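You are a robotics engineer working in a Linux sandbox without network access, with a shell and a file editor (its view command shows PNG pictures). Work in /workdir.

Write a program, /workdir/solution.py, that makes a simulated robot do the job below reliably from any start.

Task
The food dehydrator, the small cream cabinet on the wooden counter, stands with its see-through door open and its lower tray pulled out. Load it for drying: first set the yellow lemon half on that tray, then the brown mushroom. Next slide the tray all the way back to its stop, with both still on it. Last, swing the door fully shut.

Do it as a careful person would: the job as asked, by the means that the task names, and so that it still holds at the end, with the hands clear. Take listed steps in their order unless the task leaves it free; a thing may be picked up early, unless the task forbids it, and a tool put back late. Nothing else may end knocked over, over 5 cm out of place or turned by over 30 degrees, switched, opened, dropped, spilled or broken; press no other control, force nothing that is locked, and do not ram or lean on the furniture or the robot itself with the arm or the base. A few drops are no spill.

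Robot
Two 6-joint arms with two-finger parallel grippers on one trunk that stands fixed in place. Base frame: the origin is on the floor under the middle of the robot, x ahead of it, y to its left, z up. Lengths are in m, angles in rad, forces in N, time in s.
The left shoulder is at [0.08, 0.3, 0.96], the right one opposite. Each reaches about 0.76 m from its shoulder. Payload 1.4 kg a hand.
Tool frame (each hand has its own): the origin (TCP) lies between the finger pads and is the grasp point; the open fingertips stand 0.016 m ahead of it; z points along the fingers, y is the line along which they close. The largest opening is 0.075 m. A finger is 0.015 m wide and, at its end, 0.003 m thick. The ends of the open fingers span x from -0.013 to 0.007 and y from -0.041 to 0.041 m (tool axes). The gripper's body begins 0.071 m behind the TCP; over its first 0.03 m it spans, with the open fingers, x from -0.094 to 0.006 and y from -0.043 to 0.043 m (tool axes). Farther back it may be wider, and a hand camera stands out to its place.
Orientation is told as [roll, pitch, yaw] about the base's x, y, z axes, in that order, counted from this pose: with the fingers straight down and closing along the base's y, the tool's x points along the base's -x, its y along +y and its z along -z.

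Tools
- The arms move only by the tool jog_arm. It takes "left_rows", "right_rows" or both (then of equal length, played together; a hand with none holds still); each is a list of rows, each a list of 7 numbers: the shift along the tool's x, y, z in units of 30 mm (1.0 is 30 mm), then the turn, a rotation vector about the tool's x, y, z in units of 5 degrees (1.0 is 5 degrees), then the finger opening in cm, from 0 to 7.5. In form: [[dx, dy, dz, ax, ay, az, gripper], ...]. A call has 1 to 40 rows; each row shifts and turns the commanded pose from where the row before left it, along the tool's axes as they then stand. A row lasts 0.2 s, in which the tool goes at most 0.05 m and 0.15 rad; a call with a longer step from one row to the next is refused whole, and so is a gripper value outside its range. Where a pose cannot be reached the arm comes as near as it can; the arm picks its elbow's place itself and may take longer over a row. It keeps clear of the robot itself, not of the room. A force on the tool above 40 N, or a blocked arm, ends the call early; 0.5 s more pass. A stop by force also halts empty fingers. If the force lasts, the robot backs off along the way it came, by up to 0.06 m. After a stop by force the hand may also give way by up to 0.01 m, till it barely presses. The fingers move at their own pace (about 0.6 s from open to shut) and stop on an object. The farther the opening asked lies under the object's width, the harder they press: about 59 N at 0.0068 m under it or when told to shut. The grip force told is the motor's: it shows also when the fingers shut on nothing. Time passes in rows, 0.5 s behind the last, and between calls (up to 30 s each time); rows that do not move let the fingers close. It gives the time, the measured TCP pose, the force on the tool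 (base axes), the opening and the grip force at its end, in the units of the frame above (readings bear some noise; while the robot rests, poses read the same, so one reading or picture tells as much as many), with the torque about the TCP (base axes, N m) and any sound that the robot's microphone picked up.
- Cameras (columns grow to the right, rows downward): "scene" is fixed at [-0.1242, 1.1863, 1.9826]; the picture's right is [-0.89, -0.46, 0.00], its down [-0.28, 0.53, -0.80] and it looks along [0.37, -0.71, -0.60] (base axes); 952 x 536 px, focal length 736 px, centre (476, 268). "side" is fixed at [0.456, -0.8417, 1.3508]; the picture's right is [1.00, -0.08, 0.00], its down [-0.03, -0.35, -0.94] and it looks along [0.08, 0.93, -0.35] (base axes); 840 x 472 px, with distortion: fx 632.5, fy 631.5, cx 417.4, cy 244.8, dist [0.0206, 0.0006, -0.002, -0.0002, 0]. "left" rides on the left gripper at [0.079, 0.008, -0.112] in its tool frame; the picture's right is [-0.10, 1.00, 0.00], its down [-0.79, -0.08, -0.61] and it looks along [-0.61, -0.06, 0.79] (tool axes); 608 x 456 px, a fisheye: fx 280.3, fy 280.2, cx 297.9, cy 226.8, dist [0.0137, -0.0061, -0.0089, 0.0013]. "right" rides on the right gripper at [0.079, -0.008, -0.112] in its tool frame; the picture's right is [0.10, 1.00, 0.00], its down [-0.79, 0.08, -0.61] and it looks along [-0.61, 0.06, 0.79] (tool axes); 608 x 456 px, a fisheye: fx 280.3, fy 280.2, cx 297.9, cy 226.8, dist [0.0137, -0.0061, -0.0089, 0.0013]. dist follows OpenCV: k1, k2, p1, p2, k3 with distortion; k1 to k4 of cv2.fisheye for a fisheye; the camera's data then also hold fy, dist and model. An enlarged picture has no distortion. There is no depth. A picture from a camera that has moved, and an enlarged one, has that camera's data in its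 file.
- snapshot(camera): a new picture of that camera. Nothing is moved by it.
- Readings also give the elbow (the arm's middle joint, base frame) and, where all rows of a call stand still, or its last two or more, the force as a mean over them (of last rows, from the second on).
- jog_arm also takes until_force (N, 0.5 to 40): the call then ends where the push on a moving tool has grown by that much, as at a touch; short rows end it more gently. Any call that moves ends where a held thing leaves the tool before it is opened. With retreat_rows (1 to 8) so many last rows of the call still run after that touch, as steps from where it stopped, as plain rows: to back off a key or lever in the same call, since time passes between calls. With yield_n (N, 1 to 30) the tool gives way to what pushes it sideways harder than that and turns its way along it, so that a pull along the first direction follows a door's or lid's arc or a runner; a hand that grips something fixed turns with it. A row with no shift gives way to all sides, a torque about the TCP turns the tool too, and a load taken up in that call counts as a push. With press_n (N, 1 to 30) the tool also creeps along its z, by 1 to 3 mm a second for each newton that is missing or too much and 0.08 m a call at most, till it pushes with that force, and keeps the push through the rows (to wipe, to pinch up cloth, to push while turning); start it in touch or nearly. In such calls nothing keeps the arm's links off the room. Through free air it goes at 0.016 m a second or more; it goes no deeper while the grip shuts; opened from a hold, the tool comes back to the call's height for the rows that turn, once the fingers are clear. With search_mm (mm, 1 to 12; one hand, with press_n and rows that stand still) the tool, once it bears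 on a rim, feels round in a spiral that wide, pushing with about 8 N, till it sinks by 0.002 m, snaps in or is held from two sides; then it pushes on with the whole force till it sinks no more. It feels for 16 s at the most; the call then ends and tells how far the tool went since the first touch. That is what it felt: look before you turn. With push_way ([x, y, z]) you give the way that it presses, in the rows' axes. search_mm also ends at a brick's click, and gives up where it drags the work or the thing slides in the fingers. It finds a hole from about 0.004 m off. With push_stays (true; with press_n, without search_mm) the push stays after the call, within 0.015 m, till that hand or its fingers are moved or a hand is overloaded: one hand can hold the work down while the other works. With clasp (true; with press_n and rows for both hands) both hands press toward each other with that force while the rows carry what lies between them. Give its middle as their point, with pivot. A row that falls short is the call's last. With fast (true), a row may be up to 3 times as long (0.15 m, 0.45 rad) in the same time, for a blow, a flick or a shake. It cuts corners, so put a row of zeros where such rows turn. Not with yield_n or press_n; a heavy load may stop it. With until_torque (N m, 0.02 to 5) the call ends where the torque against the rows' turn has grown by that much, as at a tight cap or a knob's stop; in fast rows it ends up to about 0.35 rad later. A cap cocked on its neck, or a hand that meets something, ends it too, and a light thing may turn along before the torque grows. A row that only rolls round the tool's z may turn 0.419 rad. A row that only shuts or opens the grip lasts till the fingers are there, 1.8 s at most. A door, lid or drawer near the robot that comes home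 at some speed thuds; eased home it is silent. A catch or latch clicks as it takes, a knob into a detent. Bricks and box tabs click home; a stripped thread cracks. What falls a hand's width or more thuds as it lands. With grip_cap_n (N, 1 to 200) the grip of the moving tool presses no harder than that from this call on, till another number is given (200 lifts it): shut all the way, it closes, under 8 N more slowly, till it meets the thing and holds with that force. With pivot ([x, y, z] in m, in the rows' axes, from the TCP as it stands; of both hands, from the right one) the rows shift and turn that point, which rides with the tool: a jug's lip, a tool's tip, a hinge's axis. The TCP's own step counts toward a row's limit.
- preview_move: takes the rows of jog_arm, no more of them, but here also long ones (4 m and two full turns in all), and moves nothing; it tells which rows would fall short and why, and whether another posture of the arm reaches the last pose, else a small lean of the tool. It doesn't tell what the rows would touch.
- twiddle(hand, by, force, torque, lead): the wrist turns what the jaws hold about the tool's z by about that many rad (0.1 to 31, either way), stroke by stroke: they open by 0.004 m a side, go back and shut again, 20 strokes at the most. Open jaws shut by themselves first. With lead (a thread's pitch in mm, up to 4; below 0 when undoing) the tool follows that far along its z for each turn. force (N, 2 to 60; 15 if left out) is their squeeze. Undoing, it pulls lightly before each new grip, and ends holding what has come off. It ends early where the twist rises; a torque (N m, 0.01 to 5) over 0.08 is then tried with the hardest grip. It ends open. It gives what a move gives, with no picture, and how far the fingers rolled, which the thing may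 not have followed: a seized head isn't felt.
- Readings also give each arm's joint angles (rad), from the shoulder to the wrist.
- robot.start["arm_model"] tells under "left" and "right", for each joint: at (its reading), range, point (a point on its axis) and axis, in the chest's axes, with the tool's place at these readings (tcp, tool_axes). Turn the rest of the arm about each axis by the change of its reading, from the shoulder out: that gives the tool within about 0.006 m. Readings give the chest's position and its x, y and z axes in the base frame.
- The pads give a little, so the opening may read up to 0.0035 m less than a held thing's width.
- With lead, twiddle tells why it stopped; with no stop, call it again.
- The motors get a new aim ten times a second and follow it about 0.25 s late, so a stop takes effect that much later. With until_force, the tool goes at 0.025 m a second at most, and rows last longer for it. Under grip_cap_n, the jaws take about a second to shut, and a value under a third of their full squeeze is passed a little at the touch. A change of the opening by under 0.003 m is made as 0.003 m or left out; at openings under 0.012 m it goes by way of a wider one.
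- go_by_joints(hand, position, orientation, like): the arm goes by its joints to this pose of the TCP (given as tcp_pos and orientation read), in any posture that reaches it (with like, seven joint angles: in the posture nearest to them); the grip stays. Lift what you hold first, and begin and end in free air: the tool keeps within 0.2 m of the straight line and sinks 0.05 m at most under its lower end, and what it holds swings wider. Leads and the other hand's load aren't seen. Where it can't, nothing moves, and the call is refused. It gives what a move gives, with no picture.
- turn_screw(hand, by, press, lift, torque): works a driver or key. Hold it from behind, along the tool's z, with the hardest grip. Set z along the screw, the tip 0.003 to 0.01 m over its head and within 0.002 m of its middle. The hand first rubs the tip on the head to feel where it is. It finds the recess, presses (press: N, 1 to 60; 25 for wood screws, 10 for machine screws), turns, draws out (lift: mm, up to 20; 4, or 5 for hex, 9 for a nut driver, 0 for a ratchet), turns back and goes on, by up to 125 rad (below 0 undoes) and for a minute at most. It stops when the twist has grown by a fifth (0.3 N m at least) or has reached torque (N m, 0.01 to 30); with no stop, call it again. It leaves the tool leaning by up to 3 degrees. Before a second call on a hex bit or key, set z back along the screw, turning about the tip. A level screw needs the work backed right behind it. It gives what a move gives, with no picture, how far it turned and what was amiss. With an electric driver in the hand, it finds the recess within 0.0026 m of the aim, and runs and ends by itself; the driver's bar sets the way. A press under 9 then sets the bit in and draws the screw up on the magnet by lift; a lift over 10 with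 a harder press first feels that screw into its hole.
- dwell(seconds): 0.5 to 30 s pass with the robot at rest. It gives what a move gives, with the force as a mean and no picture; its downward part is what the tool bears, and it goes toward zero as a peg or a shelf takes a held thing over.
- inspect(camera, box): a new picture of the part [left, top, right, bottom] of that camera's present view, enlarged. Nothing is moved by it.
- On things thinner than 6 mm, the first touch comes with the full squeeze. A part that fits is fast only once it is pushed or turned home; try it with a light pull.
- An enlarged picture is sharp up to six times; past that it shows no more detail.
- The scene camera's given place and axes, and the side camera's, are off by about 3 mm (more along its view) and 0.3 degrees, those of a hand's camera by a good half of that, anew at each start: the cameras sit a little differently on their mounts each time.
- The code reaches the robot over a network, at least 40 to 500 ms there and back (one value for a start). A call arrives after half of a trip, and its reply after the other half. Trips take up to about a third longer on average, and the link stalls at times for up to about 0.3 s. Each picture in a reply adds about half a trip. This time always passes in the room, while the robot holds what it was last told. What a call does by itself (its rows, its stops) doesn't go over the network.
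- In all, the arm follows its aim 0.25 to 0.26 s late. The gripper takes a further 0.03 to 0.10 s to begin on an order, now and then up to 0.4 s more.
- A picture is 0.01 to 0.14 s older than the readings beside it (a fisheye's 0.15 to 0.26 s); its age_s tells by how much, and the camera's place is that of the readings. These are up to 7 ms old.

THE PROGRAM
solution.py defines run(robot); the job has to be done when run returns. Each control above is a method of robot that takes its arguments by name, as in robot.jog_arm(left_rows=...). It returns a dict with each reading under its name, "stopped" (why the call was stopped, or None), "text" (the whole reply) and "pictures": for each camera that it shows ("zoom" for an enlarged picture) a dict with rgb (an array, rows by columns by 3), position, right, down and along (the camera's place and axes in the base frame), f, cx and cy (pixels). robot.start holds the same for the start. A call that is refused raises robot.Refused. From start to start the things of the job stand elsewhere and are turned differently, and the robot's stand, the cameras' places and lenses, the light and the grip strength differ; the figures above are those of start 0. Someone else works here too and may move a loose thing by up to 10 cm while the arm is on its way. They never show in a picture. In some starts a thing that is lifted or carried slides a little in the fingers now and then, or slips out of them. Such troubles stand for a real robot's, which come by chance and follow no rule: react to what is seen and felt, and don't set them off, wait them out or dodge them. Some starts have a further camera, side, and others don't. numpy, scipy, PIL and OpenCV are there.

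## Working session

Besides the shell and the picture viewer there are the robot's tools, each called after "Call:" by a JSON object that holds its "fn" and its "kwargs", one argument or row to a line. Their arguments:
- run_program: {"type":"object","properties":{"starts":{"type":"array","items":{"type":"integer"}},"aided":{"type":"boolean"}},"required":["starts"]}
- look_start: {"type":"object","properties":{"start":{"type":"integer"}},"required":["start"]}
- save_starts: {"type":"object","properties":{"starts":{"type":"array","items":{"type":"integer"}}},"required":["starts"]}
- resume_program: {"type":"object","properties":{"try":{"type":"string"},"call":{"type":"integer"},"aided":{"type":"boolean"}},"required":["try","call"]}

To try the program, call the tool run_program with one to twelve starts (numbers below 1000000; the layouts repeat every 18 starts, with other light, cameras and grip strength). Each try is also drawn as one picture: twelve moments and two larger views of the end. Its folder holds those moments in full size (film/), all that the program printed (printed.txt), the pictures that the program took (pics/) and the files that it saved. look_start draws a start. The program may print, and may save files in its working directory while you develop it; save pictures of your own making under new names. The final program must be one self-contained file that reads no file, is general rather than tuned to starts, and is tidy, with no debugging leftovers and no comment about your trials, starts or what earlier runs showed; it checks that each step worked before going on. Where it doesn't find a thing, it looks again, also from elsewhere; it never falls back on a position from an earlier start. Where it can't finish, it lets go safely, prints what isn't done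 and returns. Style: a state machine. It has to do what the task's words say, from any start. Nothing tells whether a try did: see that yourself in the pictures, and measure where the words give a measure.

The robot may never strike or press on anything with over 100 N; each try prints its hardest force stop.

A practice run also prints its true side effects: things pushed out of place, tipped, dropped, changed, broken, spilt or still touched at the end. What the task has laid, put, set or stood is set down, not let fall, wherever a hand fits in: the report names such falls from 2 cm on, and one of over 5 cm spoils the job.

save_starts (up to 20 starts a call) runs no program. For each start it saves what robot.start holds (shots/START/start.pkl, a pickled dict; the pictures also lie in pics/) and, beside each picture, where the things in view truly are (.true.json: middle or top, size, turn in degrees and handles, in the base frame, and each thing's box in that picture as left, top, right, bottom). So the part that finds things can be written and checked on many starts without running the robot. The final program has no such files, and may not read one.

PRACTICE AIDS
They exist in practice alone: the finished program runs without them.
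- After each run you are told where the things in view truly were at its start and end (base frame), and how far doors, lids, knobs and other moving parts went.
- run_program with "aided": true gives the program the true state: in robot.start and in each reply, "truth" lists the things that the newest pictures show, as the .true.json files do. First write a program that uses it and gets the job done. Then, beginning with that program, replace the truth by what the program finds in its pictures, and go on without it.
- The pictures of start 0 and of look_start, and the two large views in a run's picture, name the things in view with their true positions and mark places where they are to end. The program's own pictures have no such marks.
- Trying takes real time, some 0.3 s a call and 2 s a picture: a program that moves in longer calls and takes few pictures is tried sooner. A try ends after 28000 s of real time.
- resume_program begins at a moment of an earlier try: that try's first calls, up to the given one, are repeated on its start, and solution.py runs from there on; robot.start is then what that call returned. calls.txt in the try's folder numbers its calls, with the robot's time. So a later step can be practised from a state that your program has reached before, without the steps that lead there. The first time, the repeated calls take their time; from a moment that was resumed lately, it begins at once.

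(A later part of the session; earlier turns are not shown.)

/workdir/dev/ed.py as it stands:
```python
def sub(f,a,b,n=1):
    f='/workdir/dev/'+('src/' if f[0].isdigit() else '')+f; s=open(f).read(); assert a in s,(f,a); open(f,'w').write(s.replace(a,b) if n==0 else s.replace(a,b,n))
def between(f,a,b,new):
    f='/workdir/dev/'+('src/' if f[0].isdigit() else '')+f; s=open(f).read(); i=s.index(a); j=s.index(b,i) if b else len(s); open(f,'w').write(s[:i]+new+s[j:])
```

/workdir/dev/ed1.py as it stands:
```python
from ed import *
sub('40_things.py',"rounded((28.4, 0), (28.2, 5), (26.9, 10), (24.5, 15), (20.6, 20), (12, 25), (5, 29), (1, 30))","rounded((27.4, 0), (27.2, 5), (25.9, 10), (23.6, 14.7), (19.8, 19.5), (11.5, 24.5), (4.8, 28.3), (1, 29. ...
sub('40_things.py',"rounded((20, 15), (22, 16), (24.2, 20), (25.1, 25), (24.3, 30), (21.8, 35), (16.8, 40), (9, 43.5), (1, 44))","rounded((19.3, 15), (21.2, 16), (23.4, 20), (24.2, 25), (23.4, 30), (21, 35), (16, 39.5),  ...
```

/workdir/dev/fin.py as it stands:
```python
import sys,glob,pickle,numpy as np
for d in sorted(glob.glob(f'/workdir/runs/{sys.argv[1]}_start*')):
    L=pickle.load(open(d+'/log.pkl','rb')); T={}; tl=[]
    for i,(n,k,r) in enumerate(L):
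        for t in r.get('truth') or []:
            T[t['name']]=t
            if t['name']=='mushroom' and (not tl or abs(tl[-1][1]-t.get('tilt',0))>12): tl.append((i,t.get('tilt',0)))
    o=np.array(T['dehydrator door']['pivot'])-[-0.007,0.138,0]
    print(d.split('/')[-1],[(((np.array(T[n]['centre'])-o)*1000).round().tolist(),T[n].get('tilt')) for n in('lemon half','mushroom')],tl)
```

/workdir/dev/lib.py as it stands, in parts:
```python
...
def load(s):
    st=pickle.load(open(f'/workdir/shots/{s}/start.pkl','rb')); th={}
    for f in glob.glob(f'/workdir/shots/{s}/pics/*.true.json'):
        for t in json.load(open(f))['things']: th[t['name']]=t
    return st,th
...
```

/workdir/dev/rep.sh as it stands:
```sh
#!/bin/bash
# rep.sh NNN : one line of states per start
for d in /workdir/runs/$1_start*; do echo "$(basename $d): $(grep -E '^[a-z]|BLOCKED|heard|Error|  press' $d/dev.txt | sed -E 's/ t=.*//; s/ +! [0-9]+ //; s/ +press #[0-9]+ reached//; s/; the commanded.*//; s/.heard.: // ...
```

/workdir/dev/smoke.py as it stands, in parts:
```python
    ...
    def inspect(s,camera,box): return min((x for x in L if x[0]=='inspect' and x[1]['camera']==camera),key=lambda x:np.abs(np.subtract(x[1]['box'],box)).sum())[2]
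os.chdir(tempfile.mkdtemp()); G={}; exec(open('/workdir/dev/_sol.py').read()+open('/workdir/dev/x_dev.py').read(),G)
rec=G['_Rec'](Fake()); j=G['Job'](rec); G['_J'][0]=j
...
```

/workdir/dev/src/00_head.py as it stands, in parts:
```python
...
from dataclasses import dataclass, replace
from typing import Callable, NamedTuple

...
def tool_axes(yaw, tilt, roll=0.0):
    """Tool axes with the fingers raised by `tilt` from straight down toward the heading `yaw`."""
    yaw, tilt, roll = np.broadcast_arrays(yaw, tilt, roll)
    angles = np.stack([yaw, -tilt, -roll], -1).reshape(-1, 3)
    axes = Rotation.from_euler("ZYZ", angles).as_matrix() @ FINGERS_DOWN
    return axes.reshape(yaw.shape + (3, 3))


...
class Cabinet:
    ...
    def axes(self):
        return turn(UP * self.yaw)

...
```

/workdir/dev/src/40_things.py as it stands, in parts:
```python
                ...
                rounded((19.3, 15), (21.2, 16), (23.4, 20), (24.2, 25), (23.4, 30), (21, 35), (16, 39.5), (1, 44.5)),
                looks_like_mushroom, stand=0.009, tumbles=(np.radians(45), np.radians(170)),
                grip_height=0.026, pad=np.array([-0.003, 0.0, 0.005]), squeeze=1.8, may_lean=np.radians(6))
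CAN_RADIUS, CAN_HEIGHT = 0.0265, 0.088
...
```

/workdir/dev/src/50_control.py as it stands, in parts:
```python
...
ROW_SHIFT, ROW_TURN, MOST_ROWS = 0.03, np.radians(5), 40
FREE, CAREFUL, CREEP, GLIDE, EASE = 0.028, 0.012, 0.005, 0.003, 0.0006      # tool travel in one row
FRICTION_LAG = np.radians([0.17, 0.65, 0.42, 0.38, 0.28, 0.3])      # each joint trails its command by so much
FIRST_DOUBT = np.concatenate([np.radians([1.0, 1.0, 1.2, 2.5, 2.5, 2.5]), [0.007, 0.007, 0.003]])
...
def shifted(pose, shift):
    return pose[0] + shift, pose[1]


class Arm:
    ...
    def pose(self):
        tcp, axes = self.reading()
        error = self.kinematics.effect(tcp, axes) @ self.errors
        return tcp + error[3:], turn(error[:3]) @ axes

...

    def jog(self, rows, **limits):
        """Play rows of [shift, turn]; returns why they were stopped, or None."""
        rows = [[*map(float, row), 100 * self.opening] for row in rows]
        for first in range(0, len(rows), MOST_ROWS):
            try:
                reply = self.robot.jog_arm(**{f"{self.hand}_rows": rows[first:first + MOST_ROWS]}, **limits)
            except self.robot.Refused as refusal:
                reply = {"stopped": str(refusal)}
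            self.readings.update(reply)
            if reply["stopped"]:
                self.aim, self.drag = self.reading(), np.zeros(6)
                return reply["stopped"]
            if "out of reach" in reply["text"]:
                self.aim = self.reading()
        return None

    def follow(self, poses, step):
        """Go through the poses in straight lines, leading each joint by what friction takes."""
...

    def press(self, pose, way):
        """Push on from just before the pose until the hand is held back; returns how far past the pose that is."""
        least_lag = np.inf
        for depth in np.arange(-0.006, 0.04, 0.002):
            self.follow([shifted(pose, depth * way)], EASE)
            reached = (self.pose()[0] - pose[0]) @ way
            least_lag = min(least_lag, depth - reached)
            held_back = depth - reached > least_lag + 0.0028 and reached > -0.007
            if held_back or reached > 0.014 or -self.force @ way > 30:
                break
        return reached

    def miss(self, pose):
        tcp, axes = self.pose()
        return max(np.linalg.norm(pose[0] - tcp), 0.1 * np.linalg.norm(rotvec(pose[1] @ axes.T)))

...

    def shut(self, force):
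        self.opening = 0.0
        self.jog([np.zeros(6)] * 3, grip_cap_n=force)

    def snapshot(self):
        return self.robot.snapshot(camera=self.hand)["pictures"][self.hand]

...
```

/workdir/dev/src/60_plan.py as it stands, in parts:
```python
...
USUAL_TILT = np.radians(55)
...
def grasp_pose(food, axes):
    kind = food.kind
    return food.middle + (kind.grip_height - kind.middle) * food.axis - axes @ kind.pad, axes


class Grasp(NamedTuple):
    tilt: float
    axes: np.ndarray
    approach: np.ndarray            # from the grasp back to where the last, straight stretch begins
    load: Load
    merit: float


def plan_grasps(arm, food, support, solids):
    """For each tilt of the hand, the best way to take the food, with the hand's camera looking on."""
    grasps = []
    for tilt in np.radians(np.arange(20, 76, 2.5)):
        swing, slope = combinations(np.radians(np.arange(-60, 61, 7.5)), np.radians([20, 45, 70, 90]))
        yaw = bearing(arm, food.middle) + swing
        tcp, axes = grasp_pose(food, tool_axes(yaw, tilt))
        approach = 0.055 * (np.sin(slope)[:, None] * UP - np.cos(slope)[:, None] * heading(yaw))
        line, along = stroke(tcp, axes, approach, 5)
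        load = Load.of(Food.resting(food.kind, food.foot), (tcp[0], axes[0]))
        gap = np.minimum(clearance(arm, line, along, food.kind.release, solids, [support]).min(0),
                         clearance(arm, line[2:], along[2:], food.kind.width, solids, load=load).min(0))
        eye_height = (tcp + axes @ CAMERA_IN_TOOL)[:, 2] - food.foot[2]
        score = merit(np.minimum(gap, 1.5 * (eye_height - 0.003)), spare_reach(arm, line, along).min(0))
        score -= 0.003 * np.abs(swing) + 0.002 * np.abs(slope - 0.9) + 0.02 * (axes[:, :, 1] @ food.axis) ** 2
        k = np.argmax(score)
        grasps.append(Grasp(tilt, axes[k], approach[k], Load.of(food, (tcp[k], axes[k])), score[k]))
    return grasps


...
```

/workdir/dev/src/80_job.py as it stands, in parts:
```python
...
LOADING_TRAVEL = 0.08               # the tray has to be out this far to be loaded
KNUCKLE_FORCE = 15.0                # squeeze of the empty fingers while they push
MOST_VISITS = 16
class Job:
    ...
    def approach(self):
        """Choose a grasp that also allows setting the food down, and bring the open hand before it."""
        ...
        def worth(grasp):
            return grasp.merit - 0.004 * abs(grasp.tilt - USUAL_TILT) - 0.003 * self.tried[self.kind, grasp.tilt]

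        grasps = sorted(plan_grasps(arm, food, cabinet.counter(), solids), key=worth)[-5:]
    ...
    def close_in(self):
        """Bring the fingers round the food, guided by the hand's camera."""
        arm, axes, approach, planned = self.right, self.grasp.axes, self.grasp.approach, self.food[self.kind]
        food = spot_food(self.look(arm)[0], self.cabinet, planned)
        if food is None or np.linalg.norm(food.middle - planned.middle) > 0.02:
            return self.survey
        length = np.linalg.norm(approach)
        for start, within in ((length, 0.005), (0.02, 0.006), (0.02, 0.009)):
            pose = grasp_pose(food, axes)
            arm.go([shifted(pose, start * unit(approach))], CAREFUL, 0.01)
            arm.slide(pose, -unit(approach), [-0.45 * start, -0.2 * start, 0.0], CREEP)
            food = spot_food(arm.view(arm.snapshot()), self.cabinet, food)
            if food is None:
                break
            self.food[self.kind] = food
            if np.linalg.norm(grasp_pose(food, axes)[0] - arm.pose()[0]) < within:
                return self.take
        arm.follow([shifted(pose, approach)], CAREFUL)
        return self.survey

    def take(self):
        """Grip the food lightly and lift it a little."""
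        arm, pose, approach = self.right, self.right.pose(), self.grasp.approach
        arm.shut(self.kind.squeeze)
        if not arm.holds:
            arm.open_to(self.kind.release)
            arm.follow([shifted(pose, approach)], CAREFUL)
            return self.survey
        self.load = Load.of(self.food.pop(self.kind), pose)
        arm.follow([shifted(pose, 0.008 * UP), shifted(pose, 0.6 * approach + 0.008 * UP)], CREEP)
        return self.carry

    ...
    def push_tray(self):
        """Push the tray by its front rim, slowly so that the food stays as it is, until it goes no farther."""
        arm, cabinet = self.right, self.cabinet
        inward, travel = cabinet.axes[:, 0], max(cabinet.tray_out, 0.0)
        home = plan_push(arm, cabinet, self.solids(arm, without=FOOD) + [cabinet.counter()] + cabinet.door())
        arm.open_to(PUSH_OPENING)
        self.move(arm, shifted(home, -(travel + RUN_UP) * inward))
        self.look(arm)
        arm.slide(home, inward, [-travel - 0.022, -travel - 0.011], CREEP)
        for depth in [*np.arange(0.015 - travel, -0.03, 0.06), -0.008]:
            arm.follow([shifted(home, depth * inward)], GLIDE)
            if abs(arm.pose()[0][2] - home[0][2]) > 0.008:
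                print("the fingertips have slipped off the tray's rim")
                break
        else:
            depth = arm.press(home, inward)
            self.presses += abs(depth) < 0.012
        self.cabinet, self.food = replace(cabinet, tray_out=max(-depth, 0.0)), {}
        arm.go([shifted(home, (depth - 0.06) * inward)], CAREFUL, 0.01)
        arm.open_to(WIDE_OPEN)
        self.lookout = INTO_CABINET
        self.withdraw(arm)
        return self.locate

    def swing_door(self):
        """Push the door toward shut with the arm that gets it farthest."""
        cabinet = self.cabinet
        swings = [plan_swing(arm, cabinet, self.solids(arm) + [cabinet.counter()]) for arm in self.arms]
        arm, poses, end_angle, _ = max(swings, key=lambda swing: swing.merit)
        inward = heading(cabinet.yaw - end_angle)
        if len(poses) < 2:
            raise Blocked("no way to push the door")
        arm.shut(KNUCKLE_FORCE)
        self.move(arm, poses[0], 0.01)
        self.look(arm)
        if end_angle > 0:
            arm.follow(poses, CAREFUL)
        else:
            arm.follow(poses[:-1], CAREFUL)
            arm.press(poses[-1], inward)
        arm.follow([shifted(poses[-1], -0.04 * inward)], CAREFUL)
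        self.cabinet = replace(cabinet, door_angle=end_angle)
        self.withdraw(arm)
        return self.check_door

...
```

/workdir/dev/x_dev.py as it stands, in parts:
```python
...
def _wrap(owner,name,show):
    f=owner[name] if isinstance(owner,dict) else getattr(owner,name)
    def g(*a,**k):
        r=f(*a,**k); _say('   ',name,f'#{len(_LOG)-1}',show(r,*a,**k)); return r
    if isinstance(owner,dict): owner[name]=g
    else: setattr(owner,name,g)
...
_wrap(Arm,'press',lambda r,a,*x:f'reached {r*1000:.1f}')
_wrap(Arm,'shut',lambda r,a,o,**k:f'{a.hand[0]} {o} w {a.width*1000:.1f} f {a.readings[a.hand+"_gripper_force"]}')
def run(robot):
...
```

```bash
cd /workdir/dev; python3 fin.py 016; python3 fin.py 015; cat t_push.py | head -30; python3 - <<'E'
import pickle,numpy as np
for run in ('016_start19','016_start20','016_start31'):
    L=pickle.load(open(f'/workdir/runs/{run}/log.pkl','rb'))
    prev=0
    for i,(n,k,r) in enumerate(L):
        T={t['name']:t for t in r.get('truth') or []}
        if 'mushroom' in T and T['mushroom'].get('tilt',0)>12: break
    print(run,i)
    for j in range(max(i-9,0),min(i+3,len(L))):
        n,k,r=L[j]; T={t['name']:t for t in r.get('truth') or []}
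        print('  ',j,n,len(k.get('right_rows',[])),r.get('right_tcp_pos'),r.get('right_wrist_force'),r.get('heard'),T.get('mushroom',{}).get('tilt'),T.get('mushroom',{}).get('centre'),T.get('lower dehydrator tray',{}).get('now'))
E
```

```text
016_start19 [([89.0, 11.0, 59.0], 0), ([73.0, -55.0, 67.0], 81)] [(0, 0), (83, 27), (84, 81)]
016_start20 [([84.0, 33.0, 59.0], 0), ([79.0, -64.0, 66.0], 0)] [(0, 0)]
016_start27 [([97.0, -64.0, 59.0], 0), ([93.0, 31.0, 67.0], 81)] [(0, 0), (86, 81)]
016_start30 [([85.0, 14.0, 59.0], 0), ([81.0, -47.0, 64.0], 45)] [(0, 0), (72, 73), (73, 45)]
016_start31 [([83.0, 12.0, 59.0], 0), ([48.0, -65.0, 67.0], 81)] [(0, 0), (66, 88)]
016_start34 [([87.0, 13.0, 59.0], 0), ([59.0, -102.0, 63.0], 47)] [(0, 0), (52, 23), (53, 47)]
016_start35 [([101.0, 13.0, 59.0], 0), ([83.0, -61.0, 66.0], 0)] [(0, 0)]
016_start41 [([64.0, -6.0, 59.0], 0), ([55.0, -88.0, 66.0], 0)] [(0, 0)]
015_start10 [([96.0, 27.0, 59.0], 0), ([94.0, -61.0, 66.0], 0)] [(0, 0)]
015_start14 [([74.0, -12.0, 59.0], 0), ([67.0, -80.0, 66.0], 0)] [(0, 0)]
015_start15 [([99.0, -4.0, 59.0], 0), ([53.0, -85.0, 66.0], 0)] [(0, 0)]
015_start26 [([82.0, 33.0, 59.0], 0), ([88.0, -71.0, 66.0], 0)] [(0, 0)]
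015_start4 [([82.0, 30.0, 59.0], 0), ([66.0, -94.0, 64.0], 45)] [(0, 0), (67, 44)]
015_start6 [([80.0, 28.0, 59.0], 0), ([69.0, -63.0, 64.0], 48)] [(0, 0), (42, 51)]
from lib import *
class R: pass
for s in range(18):
    st,th=load(s); T=true_cab(th); r=R(); r.start=st; rd=dict(st); arm=Arm(r,'right',rd)
    cans=[Post(np.array(th[n]['centre'][:2]+[.9]),CAN_RADIUS,CAN_HEIGHT) for n in th if ' can' in n]
    fixed=T.shell()+T.tray(True)+[T.dial(),T.counter()]+T.off_limits()+cans+T.door()
    p,A=plan_push(arm,T,fixed); line,al=stroke(p[None]+[.005,0,0],A[None],np.array([-.2,0,0]),12)
    print(s,(T.origin*1000).round()[:2],(T.local(p)*1000).round(),'yaw %.0f tilt %.0f'%(np.degrees(np.arctan2(A[1,2],A[0,2])),np.degrees(np.arccos(-A[2,2]))),'wrist',(A@WRIST_IN_TOOL*1000).round(),'gap %.0f spare %.0f'%(1000*clearance(arm,line,al,.005,fixed).min(),1000*arm.kinematics.solve(line,al).spare.min()),'cam',(T.local(p+A@CAMERA_IN_TOOL)*1000).round())
016_start19 83
   74 jog_arm 10 [0.6226, -0.0722, 0.9532] [-6.2, -1.5, 1.6] None 0 [0.678, -0.104, 0.966] 0.1497
   75 jog_arm 21 [0.6847, -0.0727, 0.9539] [-9.5, -3.4, 1.9] None 0 [0.741, -0.104, 0.966] 0.0873
   76 jog_arm 27 [0.7606, -0.0729, 0.9551] [-10.3, -2.8, 0.9] None 0 [0.818, -0.104, 0.966] 0.0105
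   77 jog_arm 5 [0.7626, -0.0731, 0.9551] [-9.1, -3.1, 1.5] None 0 [0.82, -0.104, 0.966] 0.0082
   78 jog_arm 5 [0.7649, -0.0731, 0.9553] [-9.2, -2.9, 1.2] None 0 [0.822, -0.104, 0.966] 0.006
   79 jog_arm 5 [0.7672, -0.073, 0.9551] [-9.7, -3.0, 1.5] None 0 [0.824, -0.104, 0.966] 0.0038
   80 jog_arm 5 [0.7695, -0.0732, 0.9553] [-10.0, -3.4, 0.7] None 0 [0.827, -0.104, 0.966] 0.0016
   81 jog_arm 5 [0.7713, -0.0729, 0.9551] [-11.4, -3.1, 1.9] thud 0 [0.828, -0.104, 0.966] -0.0
   82 jog_arm 5 [0.7717, -0.0729, 0.955] [-22.3, -5.8, 3.1] None 0 [0.828, -0.104, 0.966] -0.0
   83 jog_arm 5 [0.7725, -0.0727, 0.9556] [-10.7, -0.8, 2.8] None 27 [0.835, -0.096, 0.966] -0.0
   84 jog_arm 7 [0.7123, -0.0737, 0.9512] [6.7, 1.8, -2.6] None 81 [0.843, -0.075, 0.967] 0.0
   85 jog_arm 2 [0.7128, -0.0736, 0.9639] [2.8, 0.9, -0.3] None 81 [0.843, -0.075, 0.967] 0.0
016_start20 99
   90 jog_arm 0 [0.4438, -0.0998, 1.0372] [-2.0, -0.7, -1.2] None 0 [0.799, -0.034, 0.966] 0.0
   91 jog_arm 0 [0.4438, -0.0998, 1.0372] [-0.6, -1.7, -0.3] None 0 [0.799, -0.034, 0.966] 0.0
   92 jog_arm 0 [0.4438, -0.0998, 1.0372] [-1.7, -1.3, -0.4] None 0 [0.799, -0.034, 0.966] 0.0
   93 jog_arm 0 [0.4438, -0.0998, 1.0372] [-0.3, -1.6, -1.1] None 0 [0.799, -0.034, 0.966] 0.0
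   94 jog_arm 0 [0.4439, -0.0999, 1.0372] [-1.0, -0.4, -1.3] None 0 [0.799, -0.034, 0.966] 0.0
   95 jog_arm 0 [0.4439, -0.0998, 1.0371] [0.0, -0.8, 0.4] None 0 [0.799, -0.034, 0.966] 0.0
   96 snapshot 0 None None None 0 [0.799, -0.034, 0.966] 0.0
   97 snapshot 0 None None None None None 0.0
   98 inspect 0 None None None None None 0.0
   99 inspect 0 None None None None None 0.0
016_start31 66
   57 jog_arm 6 [0.4961, 0.0161, 0.9486] [-2.8, -1.8, 1.6] None 0 [0.59, 0.021, 0.966] 0.16
   58 jog_arm 4 [0.5067, 0.0162, 0.95] [-2.3, -3.4, 1.3] None 0 [0.59, 0.021, 0.966] 0.16
   59 jog_arm 10 [0.5293, 0.016, 0.9494] [-6.7, -3.2, 2.2] None 0 [0.603, 0.021, 0.966] 0.1467
   60 jog_arm 21 [0.5882, 0.0157, 0.9499] [-8.1, -3.4, 2.1] None 0 [0.662, 0.021, 0.966] 0.0878
   61 jog_arm 27 [0.6662, 0.0157, 0.9506] [-8.9, -4.5, 2.1] None 0 [0.74, 0.021, 0.966] 0.0098
   62 jog_arm 5 [0.6688, 0.0156, 0.9507] [-9.1, -5.3, 1.9] None 0 [0.742, 0.021, 0.966] 0.0073
   63 jog_arm 5 [0.6713, 0.0157, 0.9508] [-9.9, -4.1, 0.4] None 0 [0.745, 0.021, 0.966] 0.0049
   64 jog_arm 5 [0.6726, 0.0158, 0.9508] [-9.7, -4.0, 0.7] None 0 [0.746, 0.021, 0.966] 0.0034
   65 jog_arm 5 [0.6744, 0.0157, 0.9508] [-10.1, -4.3, 1.7] None 0 [0.748, 0.021, 0.966] 0.0017
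   66 jog_arm 5 [0.6763, 0.0158, 0.9506] [-12.6, -6.5, 1.8] thud 88 [0.715, 0.016, 0.968] -0.0
   67 jog_arm 5 [0.6765, 0.0159, 0.9505] [-15.1, -7.0, 3.1] None 81 [0.718, 0.015, 0.967] -0.0
   68 jog_arm 5 [0.677, 0.016, 0.9504] [-22.9, -10.7, 3.0] None 81 [0.718, 0.015, 0.967] -0.0
```

```bash
cd /workdir/dev; python3 - <<'E'
import pickle,numpy as np,glob
for d in sorted(glob.glob('/workdir/runs/01[456]_start*')):
    try: L=pickle.load(open(d+'/log.pkl','rb'))
    except: continue
    out=[]; on=False; last=None
    for j,(n,k,r) in enumerate(L):
        if n!='jog_arm': continue
        T={t['name']:t for t in r.get('truth') or []}
        tr=T.get('lower dehydrator tray',{}).get('now')
        if tr is None: continue
        if tr<0.008 and len(out)<7:
            out.append(f"{tr*1000:.1f}/{-r['right_wrist_force'][0]:.0f}N/{T.get('mushroom',{}).get('tilt')}{'T' if r.get('heard') else ''}")
    print(d[-12:],' '.join(out))
E
```

```text
s/014_start0 6.2/9N/45 3.4/12N/45 -0.0/12N/45T -0.0/17N/45 -0.0/21N/45 -0.0/23N/45 0.0/-5N/45
s/014_start1 7.2/11N/0 4.9/12N/0 0.2/12N/0T -0.0/14N/0 -0.0/19N/0 -0.0/21N/0 0.0/-7N/0
/014_start11 7.2/4N/171 4.7/10N/171 1.5/11N/171 -0.0/12N/171 -0.0/20N/171 -0.0/18N/171 0.0/-5N/171
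/014_start17 4.8/10N/0 1.9/10N/0 -0.0/12N/0T -0.0/14N/0 -0.0/22N/0 -0.0/17N/0 0.0/-6N/0
/014_start23 7.4/12N/81 3.7/11N/81 1.3/12N/81 -0.0/16N/81 -0.0/21N/81 -0.0/19N/81 -0.0/18N/81
s/014_start3 7.5/7N/86 6.5/11N/81 3.8/10N/81 2.0/11N/81 -0.0/12N/81 -0.0/15N/81 -0.0/16N/81
s/014_start7 
s/014_start8 
/015_start10 5.9/10N/0 3.9/4N/0 2.1/8N/0 -0.0/9N/0T -0.0/14N/0 -0.0/16N/0 0.0/-5N/0
/015_start14 5.4/10N/0 3.3/16N/0 1.6/11N/0 -0.0/14N/0T -0.0/17N/0 -0.0/20N/0 0.0/-4N/0
/015_start15 7.9/10N/0 6.3/8N/0 4.0/9N/0 1.8/10N/0 -0.0/10N/0 -0.0/17N/0 -0.0/23N/0
/015_start26 3.8/10N/0 1.8/9N/0 0.3/9N/0 -0.0/16N/0 -0.0/20N/0 0.0/-6N/0 0.0/0N/0
s/015_start4 5.9/11N/0 4.6/11N/0 2.1/9N/0 -0.0/11N/44T -0.0/16N/45 -0.0/20N/45 -0.0/23N/45
s/015_start6 6.9/9N/48 4.9/10N/48 2.8/8N/48 0.6/10N/48T -0.0/12N/48 -0.0/17N/48 -0.0/17N/48
/016_start19 6.0/9N/0 3.8/10N/0 1.6/10N/0 -0.0/11N/0T -0.0/22N/0 -0.0/11N/27 0.0/-7N/81
/016_start20 5.8/4N/0 3.4/9N/0 1.5/9N/0 -0.0/14N/0 -0.0/17N/0 -0.0/21N/0 0.0/-5N/0
/016_start27 7.0/9N/0 5.7/9N/0 3.3/10N/0 0.8/10N/0T -0.0/12N/0 -0.0/17N/0 -0.0/13N/0
/016_start30 5.7/12N/0 3.9/11N/0 2.9/12N/0 0.6/11N/0 -0.0/16N/73 -0.0/20N/45 0.0/-5N/45
/016_start31 7.3/9N/0 4.9/10N/0 3.4/10N/0 1.7/10N/0 -0.0/13N/88T -0.0/15N/81 -0.0/23N/81
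/016_start34 6.1/10N/47 4.6/10N/47 1.7/11N/47 -0.0/14N/47T -0.0/20N/47 -0.0/12N/47 -0.0/23N/47
/016_start35 7.9/8N/0 5.1/8N/0 3.3/8N/0 1.6/9N/0 -0.0/12N/0 -0.0/17N/0 -0.0/20N/0
/016_start41 6.6/10N/0 4.8/10N/0 1.8/9N/0 0.7/10N/0 -0.0/23N/0 -0.0/16N/0 0.0/1N/0
```

```bash
cd /workdir/dev; grep -h "heard" ../runs/01[456]_start*/dev.txt | sed -E 's/ +! [0-9]+ //' | sort | uniq -c; ./rep.sh 016 | cut -c1-330; sed -n '/^swing_door/,$p' ../runs/016_start31/dev.txt | cut -c1-150
```

```text
     14 {'heard': 'click'}
     11 {'heard': 'thud'}
016_start19: locate PICK PICK survey push_tray {'thud'}  0.6 locate survey look_again locate survey look_again locate survey look_again locate survey swing_door check_door swing_door {'click'}  6.6 check_door end 311.2 
016_start20: locate PICK PICK survey push_tray  -4.1 locate survey swing_door {'click'}  5.9 check_door end 248.7 
016_start27: locate PICK PICK survey push_tray {'thud'}  -0.9 locate survey swing_door {'click'}  4.7 check_door end 264.6 
016_start30: locate survey approach close_in PICK PICK survey push_tray  -2.1 locate survey swing_door {'click'}  3.6 check_door end 270.6 
016_start31: locate PICK PICK survey push_tray {'thud'}  -1.9 locate survey swing_door {'click'}  11.8 check_door end 281.2 
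016_start34: locate PICK PICK survey push_tray {'thud'}  1.8 locate survey swing_door check_door swing_door {'click'}  4.6 check_door end 286.1 
016_start35: locate PICK PICK survey push_tray  -0.2 locate survey swing_door check_door swing_door {'click'}  5.7 check_door end 257.9 
016_start41: locate PICK PICK survey push_tray  0.9 locate survey swing_door check_door swing_door {'click'}  5.2 check_door end 294.9 
swing_door t=209.0 mt 81
    shut #79 l 15.0 w 0.0 f 0.1
    follow #80 l at [-198.8  255.2  166. ] [-62.7  67.7] miss [-0.9  0.9 -2.2] F [-5.9 -5.5 -4.1] w 0.0 f 0.1
    sight_cabinet #81 share 0.88 shift [-8.5  2.4  6.1] turn [-1.1 -0.9  1.6]
    follow #82 l at [-51.  -64.8 171.3] [-27.2  68.2] miss [-0.9 -2.   3.1] F [-6.6  3.  -2.8] w 0.0 f 0.1
    ! 83 {'heard': 'click'}
    follow #83 l at [-34.7 -65.6 172.3] [-26.2  68.4] miss [ 0.2 -0.7  4.1] F [-8.9  4.7 -3.5] w 0.0 f 0.0
    follow #84 l at [-33.7 -66.3 171.9] [-26.4  68.4] miss [-0.8 -1.4  3.7] F [-6.9  3.5 -2.4] w 0.0 f 0.0
    follow #85 l at [-31.1 -67.2 172.4] [-26.6  68.1] miss [-0.1 -2.4  4.2] F [-6.9  3.2 -2.4] w 0.0 f 0.0
    follow #86 l at [-29.9 -67.1 171.6] [-26.7  68.1] miss [-0.9 -2.2  3.4] F [-9.6  5.8 -3.9] w 0.0 f 0.0
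    follow #87 l at [-28.1 -66.9 171.5] [-26.7  68.1] miss [-1.1 -2.   3.3] F [-6.9  3.3 -3.3] w 0.0 f 0.2
    follow #88 l at [-25.4 -67.1 172.5] [-26.6  68.2] miss [-0.4 -2.3  4.3] F [-6.7  1.9 -2.6] w 0.0 f 0.0
    follow #89 l at [-23.1 -67.5 173.1] [-26.6  68.3] miss [-0.1 -2.6  4.9] F [-6.8  2.4 -3.1] w 0.0 f 0.2
    follow #90 l at [-22.6 -67.4 173.3] [-26.6  68.3] miss [-1.6 -2.6  5.1] F [-7.5  3.  -2.7] w 0.0 f 0.0
    follow #91 l at [-19.6 -67.2 174.1] [-26.6  68.3] miss [-0.6 -2.3  5.9] F [-7.4  3.1 -2.9] w 0.0 f 0.0
    follow #92 l at [-18.5 -67.9 173.5] [-26.6  68.3] miss [-1.6 -3.   5.2] F [-7.9  3.3 -3.1] w 0.0 f 0.0
    follow #93 l at [-17.5 -68.5 172.6] [-26.7  68.1] miss [-2.5 -3.6  4.4] F [-11.3   5.   -4.3] w 0.0 f 0.0
    follow #94 l at [-17.2 -69.3 173. ] [-27.2  67.7] miss [-4.2 -4.4  4.8] F [-6.3  2.  -1.6] w 0.0 f 0.1
    press #94 reached 11.8
    follow #95 l at [-68.3 -66.1 172.2] [-26.6  68.4] miss [ 0.7 -1.2  4. ] F [ 5.7 -2.4  2.3] w 0.0 f 0.0
    follow #96 l at [-339.1  217.8  174.6] [-19.9  45.8] miss [ 0.9 -2.2  4.6] F [-1.2 -2.9 -2.4] w 0.0 f 0.1
check_door t=281.2 mt 81
    sight_cabinet #97 share 0.74 shift [1.4 0.9 4. ] turn [-0.6 -1.2 -0. ]
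    sight_cabinet #98 share 0.88 shift [-1.6  0.1 -0.3] turn [-0.2  0.1 -0.3]
    find_door #100 0.5 true 0.0
end 281.2
```

```bash
cd /workdir/dev; python3 - <<'E'
from ed import *
sub('50_control.py','FREE, CAREFUL, CREEP, GLIDE, EASE = 0.028, 0.012, 0.005, 0.003, 0.0006      # tool travel in one row\n',
 'FREE, CAREFUL, CREEP, GLIDE = 0.028, 0.012, 0.005, 0.003            # tool travel in one row\nJAW_STEP = 0.003                    # the least change of opening that the gripper makes\n')
sub('50_control.py','''    def jog(self, rows, **limits):
        """Play rows of [shift, turn]; returns why they were stopped, or None."""
        rows = [[*map(float, row), 100 * self.opening] for row in rows]
''','''    def jog(self, rows, openings=None, **limits):
        """Play rows of [shift, turn]; returns why they were stopped, or None."""
        rows = [[*map(float, row), 100 * float(opening)]
                for row, opening in zip(rows, openings or [self.opening] * len(rows))]
''')
between('50_control.py','    def press(self','    def miss(','''    def press(self, pose, way, give):
        """Push on from just before the pose until the hand is held back by `give`; returns how far past it that is."""
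        least_lag = np.inf
        for depth in np.arange(-0.006, 0.04, 0.6 * give):
            self.follow([shifted(pose, depth * way)], GLIDE)
            reached = (self.pose()[0] - pose[0]) @ way
            least_lag = min(least_lag, depth - reached)
            held_back = depth - reached > least_lag + give and reached > -0.007
            if held_back or reached > 0.014 or -self.force @ way > 30:
                break
        return reached

''')
between('50_control.py','    def shut(self','    def snapshot(','''    def close_to(self, opening, force):
        """Close in short steps and no farther than this, so that the jaws can't snap at a thing, even if it slides."""
        steps = np.arange(opening, max(self.opening, opening + JAW_STEP), JAW_STEP)[::-1]
        self.opening = opening
        self.jog([np.zeros(6)] * (len(steps) + 1), [*steps, opening], grip_cap_n=force)

    def shut(self, force):
        self.opening = 0.0
        self.jog([np.zeros(6)] * 3, grip_cap_n=force)

''')
sub('80_job.py','''        arm.shut(self.kind.squeeze)
        if not arm.holds:
            arm.open_to''','''        for pinch in PINCHES:
            arm.close_to(self.kind.width - pinch, self.kind.squeeze)
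            if arm.holds:
                break
        else:
            arm.open_to''')
sub('80_job.py','KNUCKLE_FORCE = 15.0 ','PINCHES = (0.0045, 0.008)           # the jaws may close this far under the food\'s width\nKNUCKLE_FORCE = 15.0 ')
sub('80_job.py','depth = arm.press(home, inward)','depth = arm.press(home, inward, 0.002 + 0.001 * self.presses)')
sub('80_job.py','arm.press(poses[-1], inward)','arm.press(poses[-1], inward, 0.003)')
sub('40_things.py','tumbles=(np.radians(45), np.radians(170)),\n                grip_height=0.026, pad=np.array([-0.003, 0.0, 0.005])','tumbles=tuple(np.radians([45, 81, 170])),\n                grip_height=0.025, pad=np.array([-0.003, 0.0, 0.0])')
sub('x_dev.py',"_wrap(Arm,'shut',lambda r,a,o,**k:","_wrap(Arm,'close_to',lambda r,a,o,f:f'{o*1000:.1f} w {a.width*1000:.1f} f {a.readings[a.hand+\"_gripper_force\"]}')\n_wrap(Arm,'shut',lambda r,a,o,**k:")
E
cat t_grasp.py | head -30; cat smoke.py | head -30
```

```text
from lib import *
class R: pass
for s in range(18):
    st,th=load(s); T=true_cab(th); r=R(); r.start=st; rd=dict(st); arm=Arm(r,'right',rd)
    cans=[Post(np.array(th[n]['centre'][:2]+[.9]),CAN_RADIUS,CAN_HEIGHT) for n in th if ' can' in n]
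    fixed=T.shell()+T.tray(True)+[T.dial()]+T.off_limits()+cans+T.tray()+T.door()
    F={k:Food.resting(k,np.array(th[k.name]['centre'][:2]+[.9])) for k in FOOD}
    for k in FOOD:
        g=plan_grasps(arm,F[k],T.counter(),fixed+([F[MUSHROOM].bulk()] if k is LEMON else []))
        print(s,k.name[:3],(T.local(F[k].foot)[:2]*1000).round(),' '.join(f'{x.merit*1000:3.0f}' for x in g[8:]))
print(np.arange(20,76,2.5)[8:])
"""Loose replay: kinematic fake arm + pictures from the log nearest in pose; catches exceptions only."""
from lib import *
import tempfile
L=getlog(sys.argv[1]); st=L[0][2]
class Fake:
    class Refused(Exception): pass
    def __init__(s): s.start=st; s.r={k:v for k,v in st.items() if k!='pictures'}; s.P={h:pose_of(st,h) for h in('left','right')}
    def jog_arm(s,**k):
        for h in s.P:
            p,R=s.P[h]
            for row in k.get(h+'_rows',[]):
                assert np.linalg.norm(row[:3])*.03<=.05 and np.linalg.norm(row[3:6])*ROW_TURN<=.15,row
                p=p+R@np.array(row[:3])*.03; R=R@turn(np.array(row[3:6])*ROW_TURN); s.r[h+'_grip_width']=row[6]/100 or .05; s.r[h+'_gripper_force']=3.*(row[6]==0)
            s.P[h]=p,R; s.r[h+'_tcp_pos']=p; s.r[h+'_orientation']=Rotation.from_matrix(R@FINGERS_DOWN).as_euler('xyz')
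        return {**s.r,'stopped':None,'text':''}
    def snapshot(s,camera): return st if camera in('scene','side','left') else next(r for n,k,r in L if n=='snapshot' and k['camera']==camera)
    def inspect(s,camera,box): return min((x for x in L if x[0]=='inspect' and x[1]['camera']==camera),key=lambda x:np.abs(np.subtract(x[1]['box'],box)).sum())[2]
os.chdir(tempfile.mkdtemp()); G={}; exec(open('/workdir/dev/_sol.py').read()+open('/workdir/dev/x_dev.py').read(),G)
rec=G['_Rec'](Fake()); j=G['Job'](rec); G['_J'][0]=j
G['spot_food']=lambda v,c,f:f
G['Arm'].sight=lambda *a:True
t=time.time()
def do(n):
    global t
    r=getattr(j,n)(); print(n,'->',r and r.__name__,f'{time.time()-t:.1f}s'); t=time.time()
for n in 'locate survey approach close_in take carry set_down'.split(): do(n)
j.kind=G['MUSHROOM']
for n in 'approach close_in take recover carry set_down push_tray swing_door check_door give_up'.split(): do(n)
os.system('grep find_ dev.txt')
```

```bash
cd /workdir/dev; head -12 lib.py; sed -i "s/s.r\[h+'_gripper_force'\]=3.\*(row\[6\]==0)/s.r[h+'_gripper_force']=3.*(row[6]<5.2)/" smoke.py; python3 t_grasp.py | grep -v lem; python3 smoke.py 014_start1 2>&1 | tail -30
```

```text
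import glob, json, pickle, sys, os, time
_src=''.join(open(f).read() for f in sorted(glob.glob('/workdir/dev/src/[0-8]*.py')))
open('/workdir/dev/_sol.py','w').write(_src)
sys.path.insert(0,'/workdir/dev')
from _sol import *
import _sol
np.set_printoptions(precision=4,suppress=True,linewidth=200)
def load(s):
    st=pickle.load(open(f'/workdir/shots/{s}/start.pkl','rb')); th={}
    for f in glob.glob(f'/workdir/shots/{s}/pics/*.true.json'):
        for t in json.load(open(f))['things']: th[t['name']]=t
    return st,th
0 mus [ -36. -312.]   5  22  24  24  24  19  12   5  -2  -9 -16 -23 -30 -37 -45
1 mus [-180. -178.]  24  24  24  24  24  24  24  23  13   3  -6 -16 -26 -35 -45
2 mus [-197. -433.]  24  24  24  24  24  24  24  23  13   3  -6 -16 -26 -35 -45
3 mus [-194. -267.]  24  24  24  24  24  24  24  23  13   3  -6 -16 -26 -35 -45
4 mus [ -36. -316.]   5  22  24  24  24  19  12   5  -2  -9 -16 -23 -30 -37 -45
5 mus [-152. -378.]  24  24  24  24  24  24  24  23  13   3  -6 -16 -26 -35 -45
6 mus [ -73. -360.]  24  24  24  24  24  19  12   5  -2  -9 -16 -21 -26 -35 -45
7 mus [-189. -421.]  24  24  24  24  24  24  24  23  13   3  -6 -16 -26 -35 -45
8 mus [-189. -276.]  23  23  23  23  24  24  24  23  13   3  -6 -16 -26 -35 -45
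9 mus [-192. -424.]  24  24  24  24  24  24  24  23  13   3  -6 -16 -26 -35 -45
10 mus [ -41. -382.]  24  23  23  23  23  19  12   5  -2  -9 -16 -23 -30 -37 -45
11 mus [ -83. -156.]   2   3   4  -0  -4  -4  -5  -5  -5  -9 -10 -16 -26 -35 -45
12 mus [ -37. -348.]   6  23  24  24  24  19  12   5  -2  -9 -16 -23 -30 -37 -45
13 mus [ -49. -405.]  21  21  22  22  22  18  11   4  -3  -9 -16 -23 -30 -37 -45
14 mus [ -67. -389.]  24  24  24  24  24  19  12   5  -2  -9 -16 -23 -29 -35 -45
15 mus [ -71. -335.]  13  21  22  22  22  18  11   4  -3  -9 -16 -22 -26 -35 -45
16 mus [-146. -374.]  24  24  24  24  24  24  24  23  13   3  -6 -16 -26 -35 -45
17 mus [ -39. -499.] -53 -36 -24 -19 -11  -7  -4  -1  -4 -11 -17 -24 -31 -37 -45
[40.  42.5 45.  47.5 50.  52.5 55.  57.5 60.  62.5 65.  67.5 70.  72.5 75. ]
    find_door #4 108.0 true 108.0
    find_tray #8 160 true 0.16
    find_cans #8 [[-117.0, -324.0], [-111.0, -402.0], [-135.0, -630.0]]
    find_food #8 lemon half [ -71.3 -155.5   13.8] tilt 0 score 0.73 true [ -72. -156.   15.] tilt 0
    find_food #8 mushroom [-179.3 -177.    21.9] tilt 0 score 0.60 true [-180. -178.   22.] tilt 0
    find_door #109 108.0 true 108.0
locate -> survey 3.4s
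survey -> approach 7.3s
approach -> close_in 5.8s
close_in -> survey 0.1s
take -> carry 0.0s
carry -> set_down 4.4s
set_down -> survey 0.1s
approach -> close_in 5.6s
close_in -> take 0.1s
take -> carry 0.0s
recover -> carry 0.0s
carry -> set_down 3.7s
set_down -> survey 0.0s
push_tray -> locate 5.1s
swing_door -> check_door 5.3s
check_door -> swing_door 1.6s
Not done: tray slid in, door shut
give_up -> None 0.0s
```

```bash
cd /workdir/dev; grep -n "pad\b\|grasp_pose" src/*.py | cut -c1-170
```

```text
src/40_things.py:31:    pad: np.ndarray = None          # ... with this point of the tool ...
src/40_things.py:106:             grip_height=0.0075, pad=np.array([0.0, 0.0, 0.009]), squeeze=4.5, may_lean=np.radians(18))
src/40_things.py:110:                grip_height=0.025, pad=np.array([-0.003, 0.0, 0.0]), squeeze=1.8, may_lean=np.radians(6))
src/60_plan.py:116:def grasp_pose(food, axes):
src/60_plan.py:118:    return food.middle + (kind.grip_height - kind.middle) * food.axis - axes @ kind.pad, axes
src/60_plan.py:135:        tcp, axes = grasp_pose(food, tool_axes(yaw, tilt))
src/60_plan.py:187:        next_load = Load.of(sample, grasp_pose(sample, tool_axes(0.0, USUAL_TILT)))
src/80_job.py:185:        self.move(arm, shifted(grasp_pose(food, self.grasp.axes), self.grasp.approach))
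src/80_job.py:196:            pose = grasp_pose(food, axes)
src/80_job.py:203:            if np.linalg.norm(grasp_pose(food, axes)[0] - arm.pose()[0]) < within:
```

```bash
cd /workdir/dev; python3 - <<'E'
from ed import *
sub('40_things.py','    pad: np.ndarray = None          # ... with this point of the tool ...','    pads: np.ndarray = None         # ... with one of these points of the tool, the surest first, ...')
sub('40_things.py','pad=np.array([0.0, 0.0, 0.009]), squeeze','pads=np.array([[0.0, 0.0, 0.009]]), squeeze')
sub('40_things.py','pad=np.array([-0.003, 0.0, 0.0]), squeeze=1.8, may_lean=np.radians(6))','pads=np.array([[-0.003, 0.0, 0.0], [-0.003, 0.0, 0.006]]),\n                squeeze=1.8, may_lean=np.radians(6))')
sub('60_plan.py','def grasp_pose(food, axes):','def grasp_pose(food, axes, pad):')
sub('60_plan.py','axes @ kind.pad, axes','axes @ pad, axes')
sub('60_plan.py','''    axes: np.ndarray
    approach: np.ndarray            # from the grasp back to where the last, straight stretch begins
    load: Load
    merit: float
''','''    axes: np.ndarray
    pad: np.ndarray
    approach: np.ndarray            # from the grasp back to where the last, straight stretch begins
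    load: Load
    merit: float

    def pose(self, food):
        return grasp_pose(food, self.axes, self.pad)
''')
sub('60_plan.py','for tilt in np.radians(np.arange(20, 76, 2.5)):','for tilt, pad in product(np.radians(np.arange(20, 66, 2.5)), food.kind.pads):')
sub('60_plan.py','grasp_pose(food, tool_axes(yaw, tilt))','grasp_pose(food, tool_axes(yaw, tilt), pad)')
sub('60_plan.py','Grasp(tilt, axes[k], approach[k]','Grasp(tilt, axes[k], pad, approach[k]')
sub('60_plan.py','tool_axes(0.0, USUAL_TILT)))','tool_axes(0.0, USUAL_TILT), next_kind.pads[0]))')
sub('00_head.py','from typing import','from itertools import product\nfrom typing import')
sub('80_job.py','''            return grasp.merit - 0.004 * abs(grasp.tilt - USUAL_TILT) - 0.003 * self.tried[self.kind, grasp.tilt]
''','''            flaws = 0.004 * abs(grasp.tilt - USUAL_TILT) + 0.6 * grasp.pad[2]
            return grasp.merit - flaws - 0.003 * self.tried[self.kind, grasp.tilt]
''')
sub('80_job.py','shifted(grasp_pose(food, self.grasp.axes), self.grasp.approach)','shifted(self.grasp.pose(food), self.grasp.approach)')
sub('80_job.py','arm, axes, approach, planned = self.right, self.grasp.axes, self.grasp.approach, self.food[self.kind]','arm, approach, planned = self.right, self.grasp.approach, self.food[self.kind]')
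sub('80_job.py','pose = grasp_pose(food, axes)','pose = self.grasp.pose(food)')
sub('80_job.py','grasp_pose(food, axes)[0] - arm','self.grasp.pose(food)[0] - arm')
E
sed -i 's/for x in g\[8:\]))/for x in g[8*len(k.pads):]))/' t_grasp.py; python3 t_grasp.py | awk '$1==11||$1==17||$1==8||$1==13'; python3 smoke.py 014_start1 2>&1 | tail -18; ./mk.sh x_dev.py
```

```text
8 lem [-140.  -65.]  -3  -1   0   1   2   3   4   5  -4 -14 -25
8 mus [-189. -276.]  23  23  23  23  23  24  23  24  24  24  24  24  24  24  23  24  13  18   3   8  -6  -2
11 lem [-170.  -60.]  23  23  23  23  23  23  17   7  -4 -14 -25
11 mus [ -83. -156.]   2   6   3   5   4   1  -0  -2  -4  -3  -4  -4  -5  -5  -5  -5  -5  -4  -9  -7 -10  -8
13 lem [ -62. -276.]  24  24  24  23  16   8   1  -6 -14 -21 -25
13 mus [ -49. -405.]  21  21  21  22  22  22  22  22  22  22  18  21  11  14   4   8  -3   0  -9  -7 -16 -14
17 lem [ -80. -259.]  24  24  24  24  17  11   4  -0  -4 -14 -25
17 mus [ -39. -499.] -53 -49 -36 -32 -24 -23 -19 -17 -11 -10  -7  -4  -4  -2  -1   4  -4  -1 -11  -8 -17 -14
locate -> survey 3.2s
survey -> approach 7.5s
approach -> close_in 5.6s
close_in -> survey 0.1s
take -> carry 0.0s
carry -> set_down 3.5s
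set_down -> survey 0.0s
approach -> close_in 6.2s
close_in -> take 0.1s
take -> carry 0.0s
recover -> carry 0.0s
carry -> set_down 3.3s
set_down -> survey 0.0s
push_tray -> locate 4.2s
swing_door -> check_door 4.5s
check_door -> swing_door 1.2s
Not done: tray slid in, door shut
give_up -> None 0.0s
built
```

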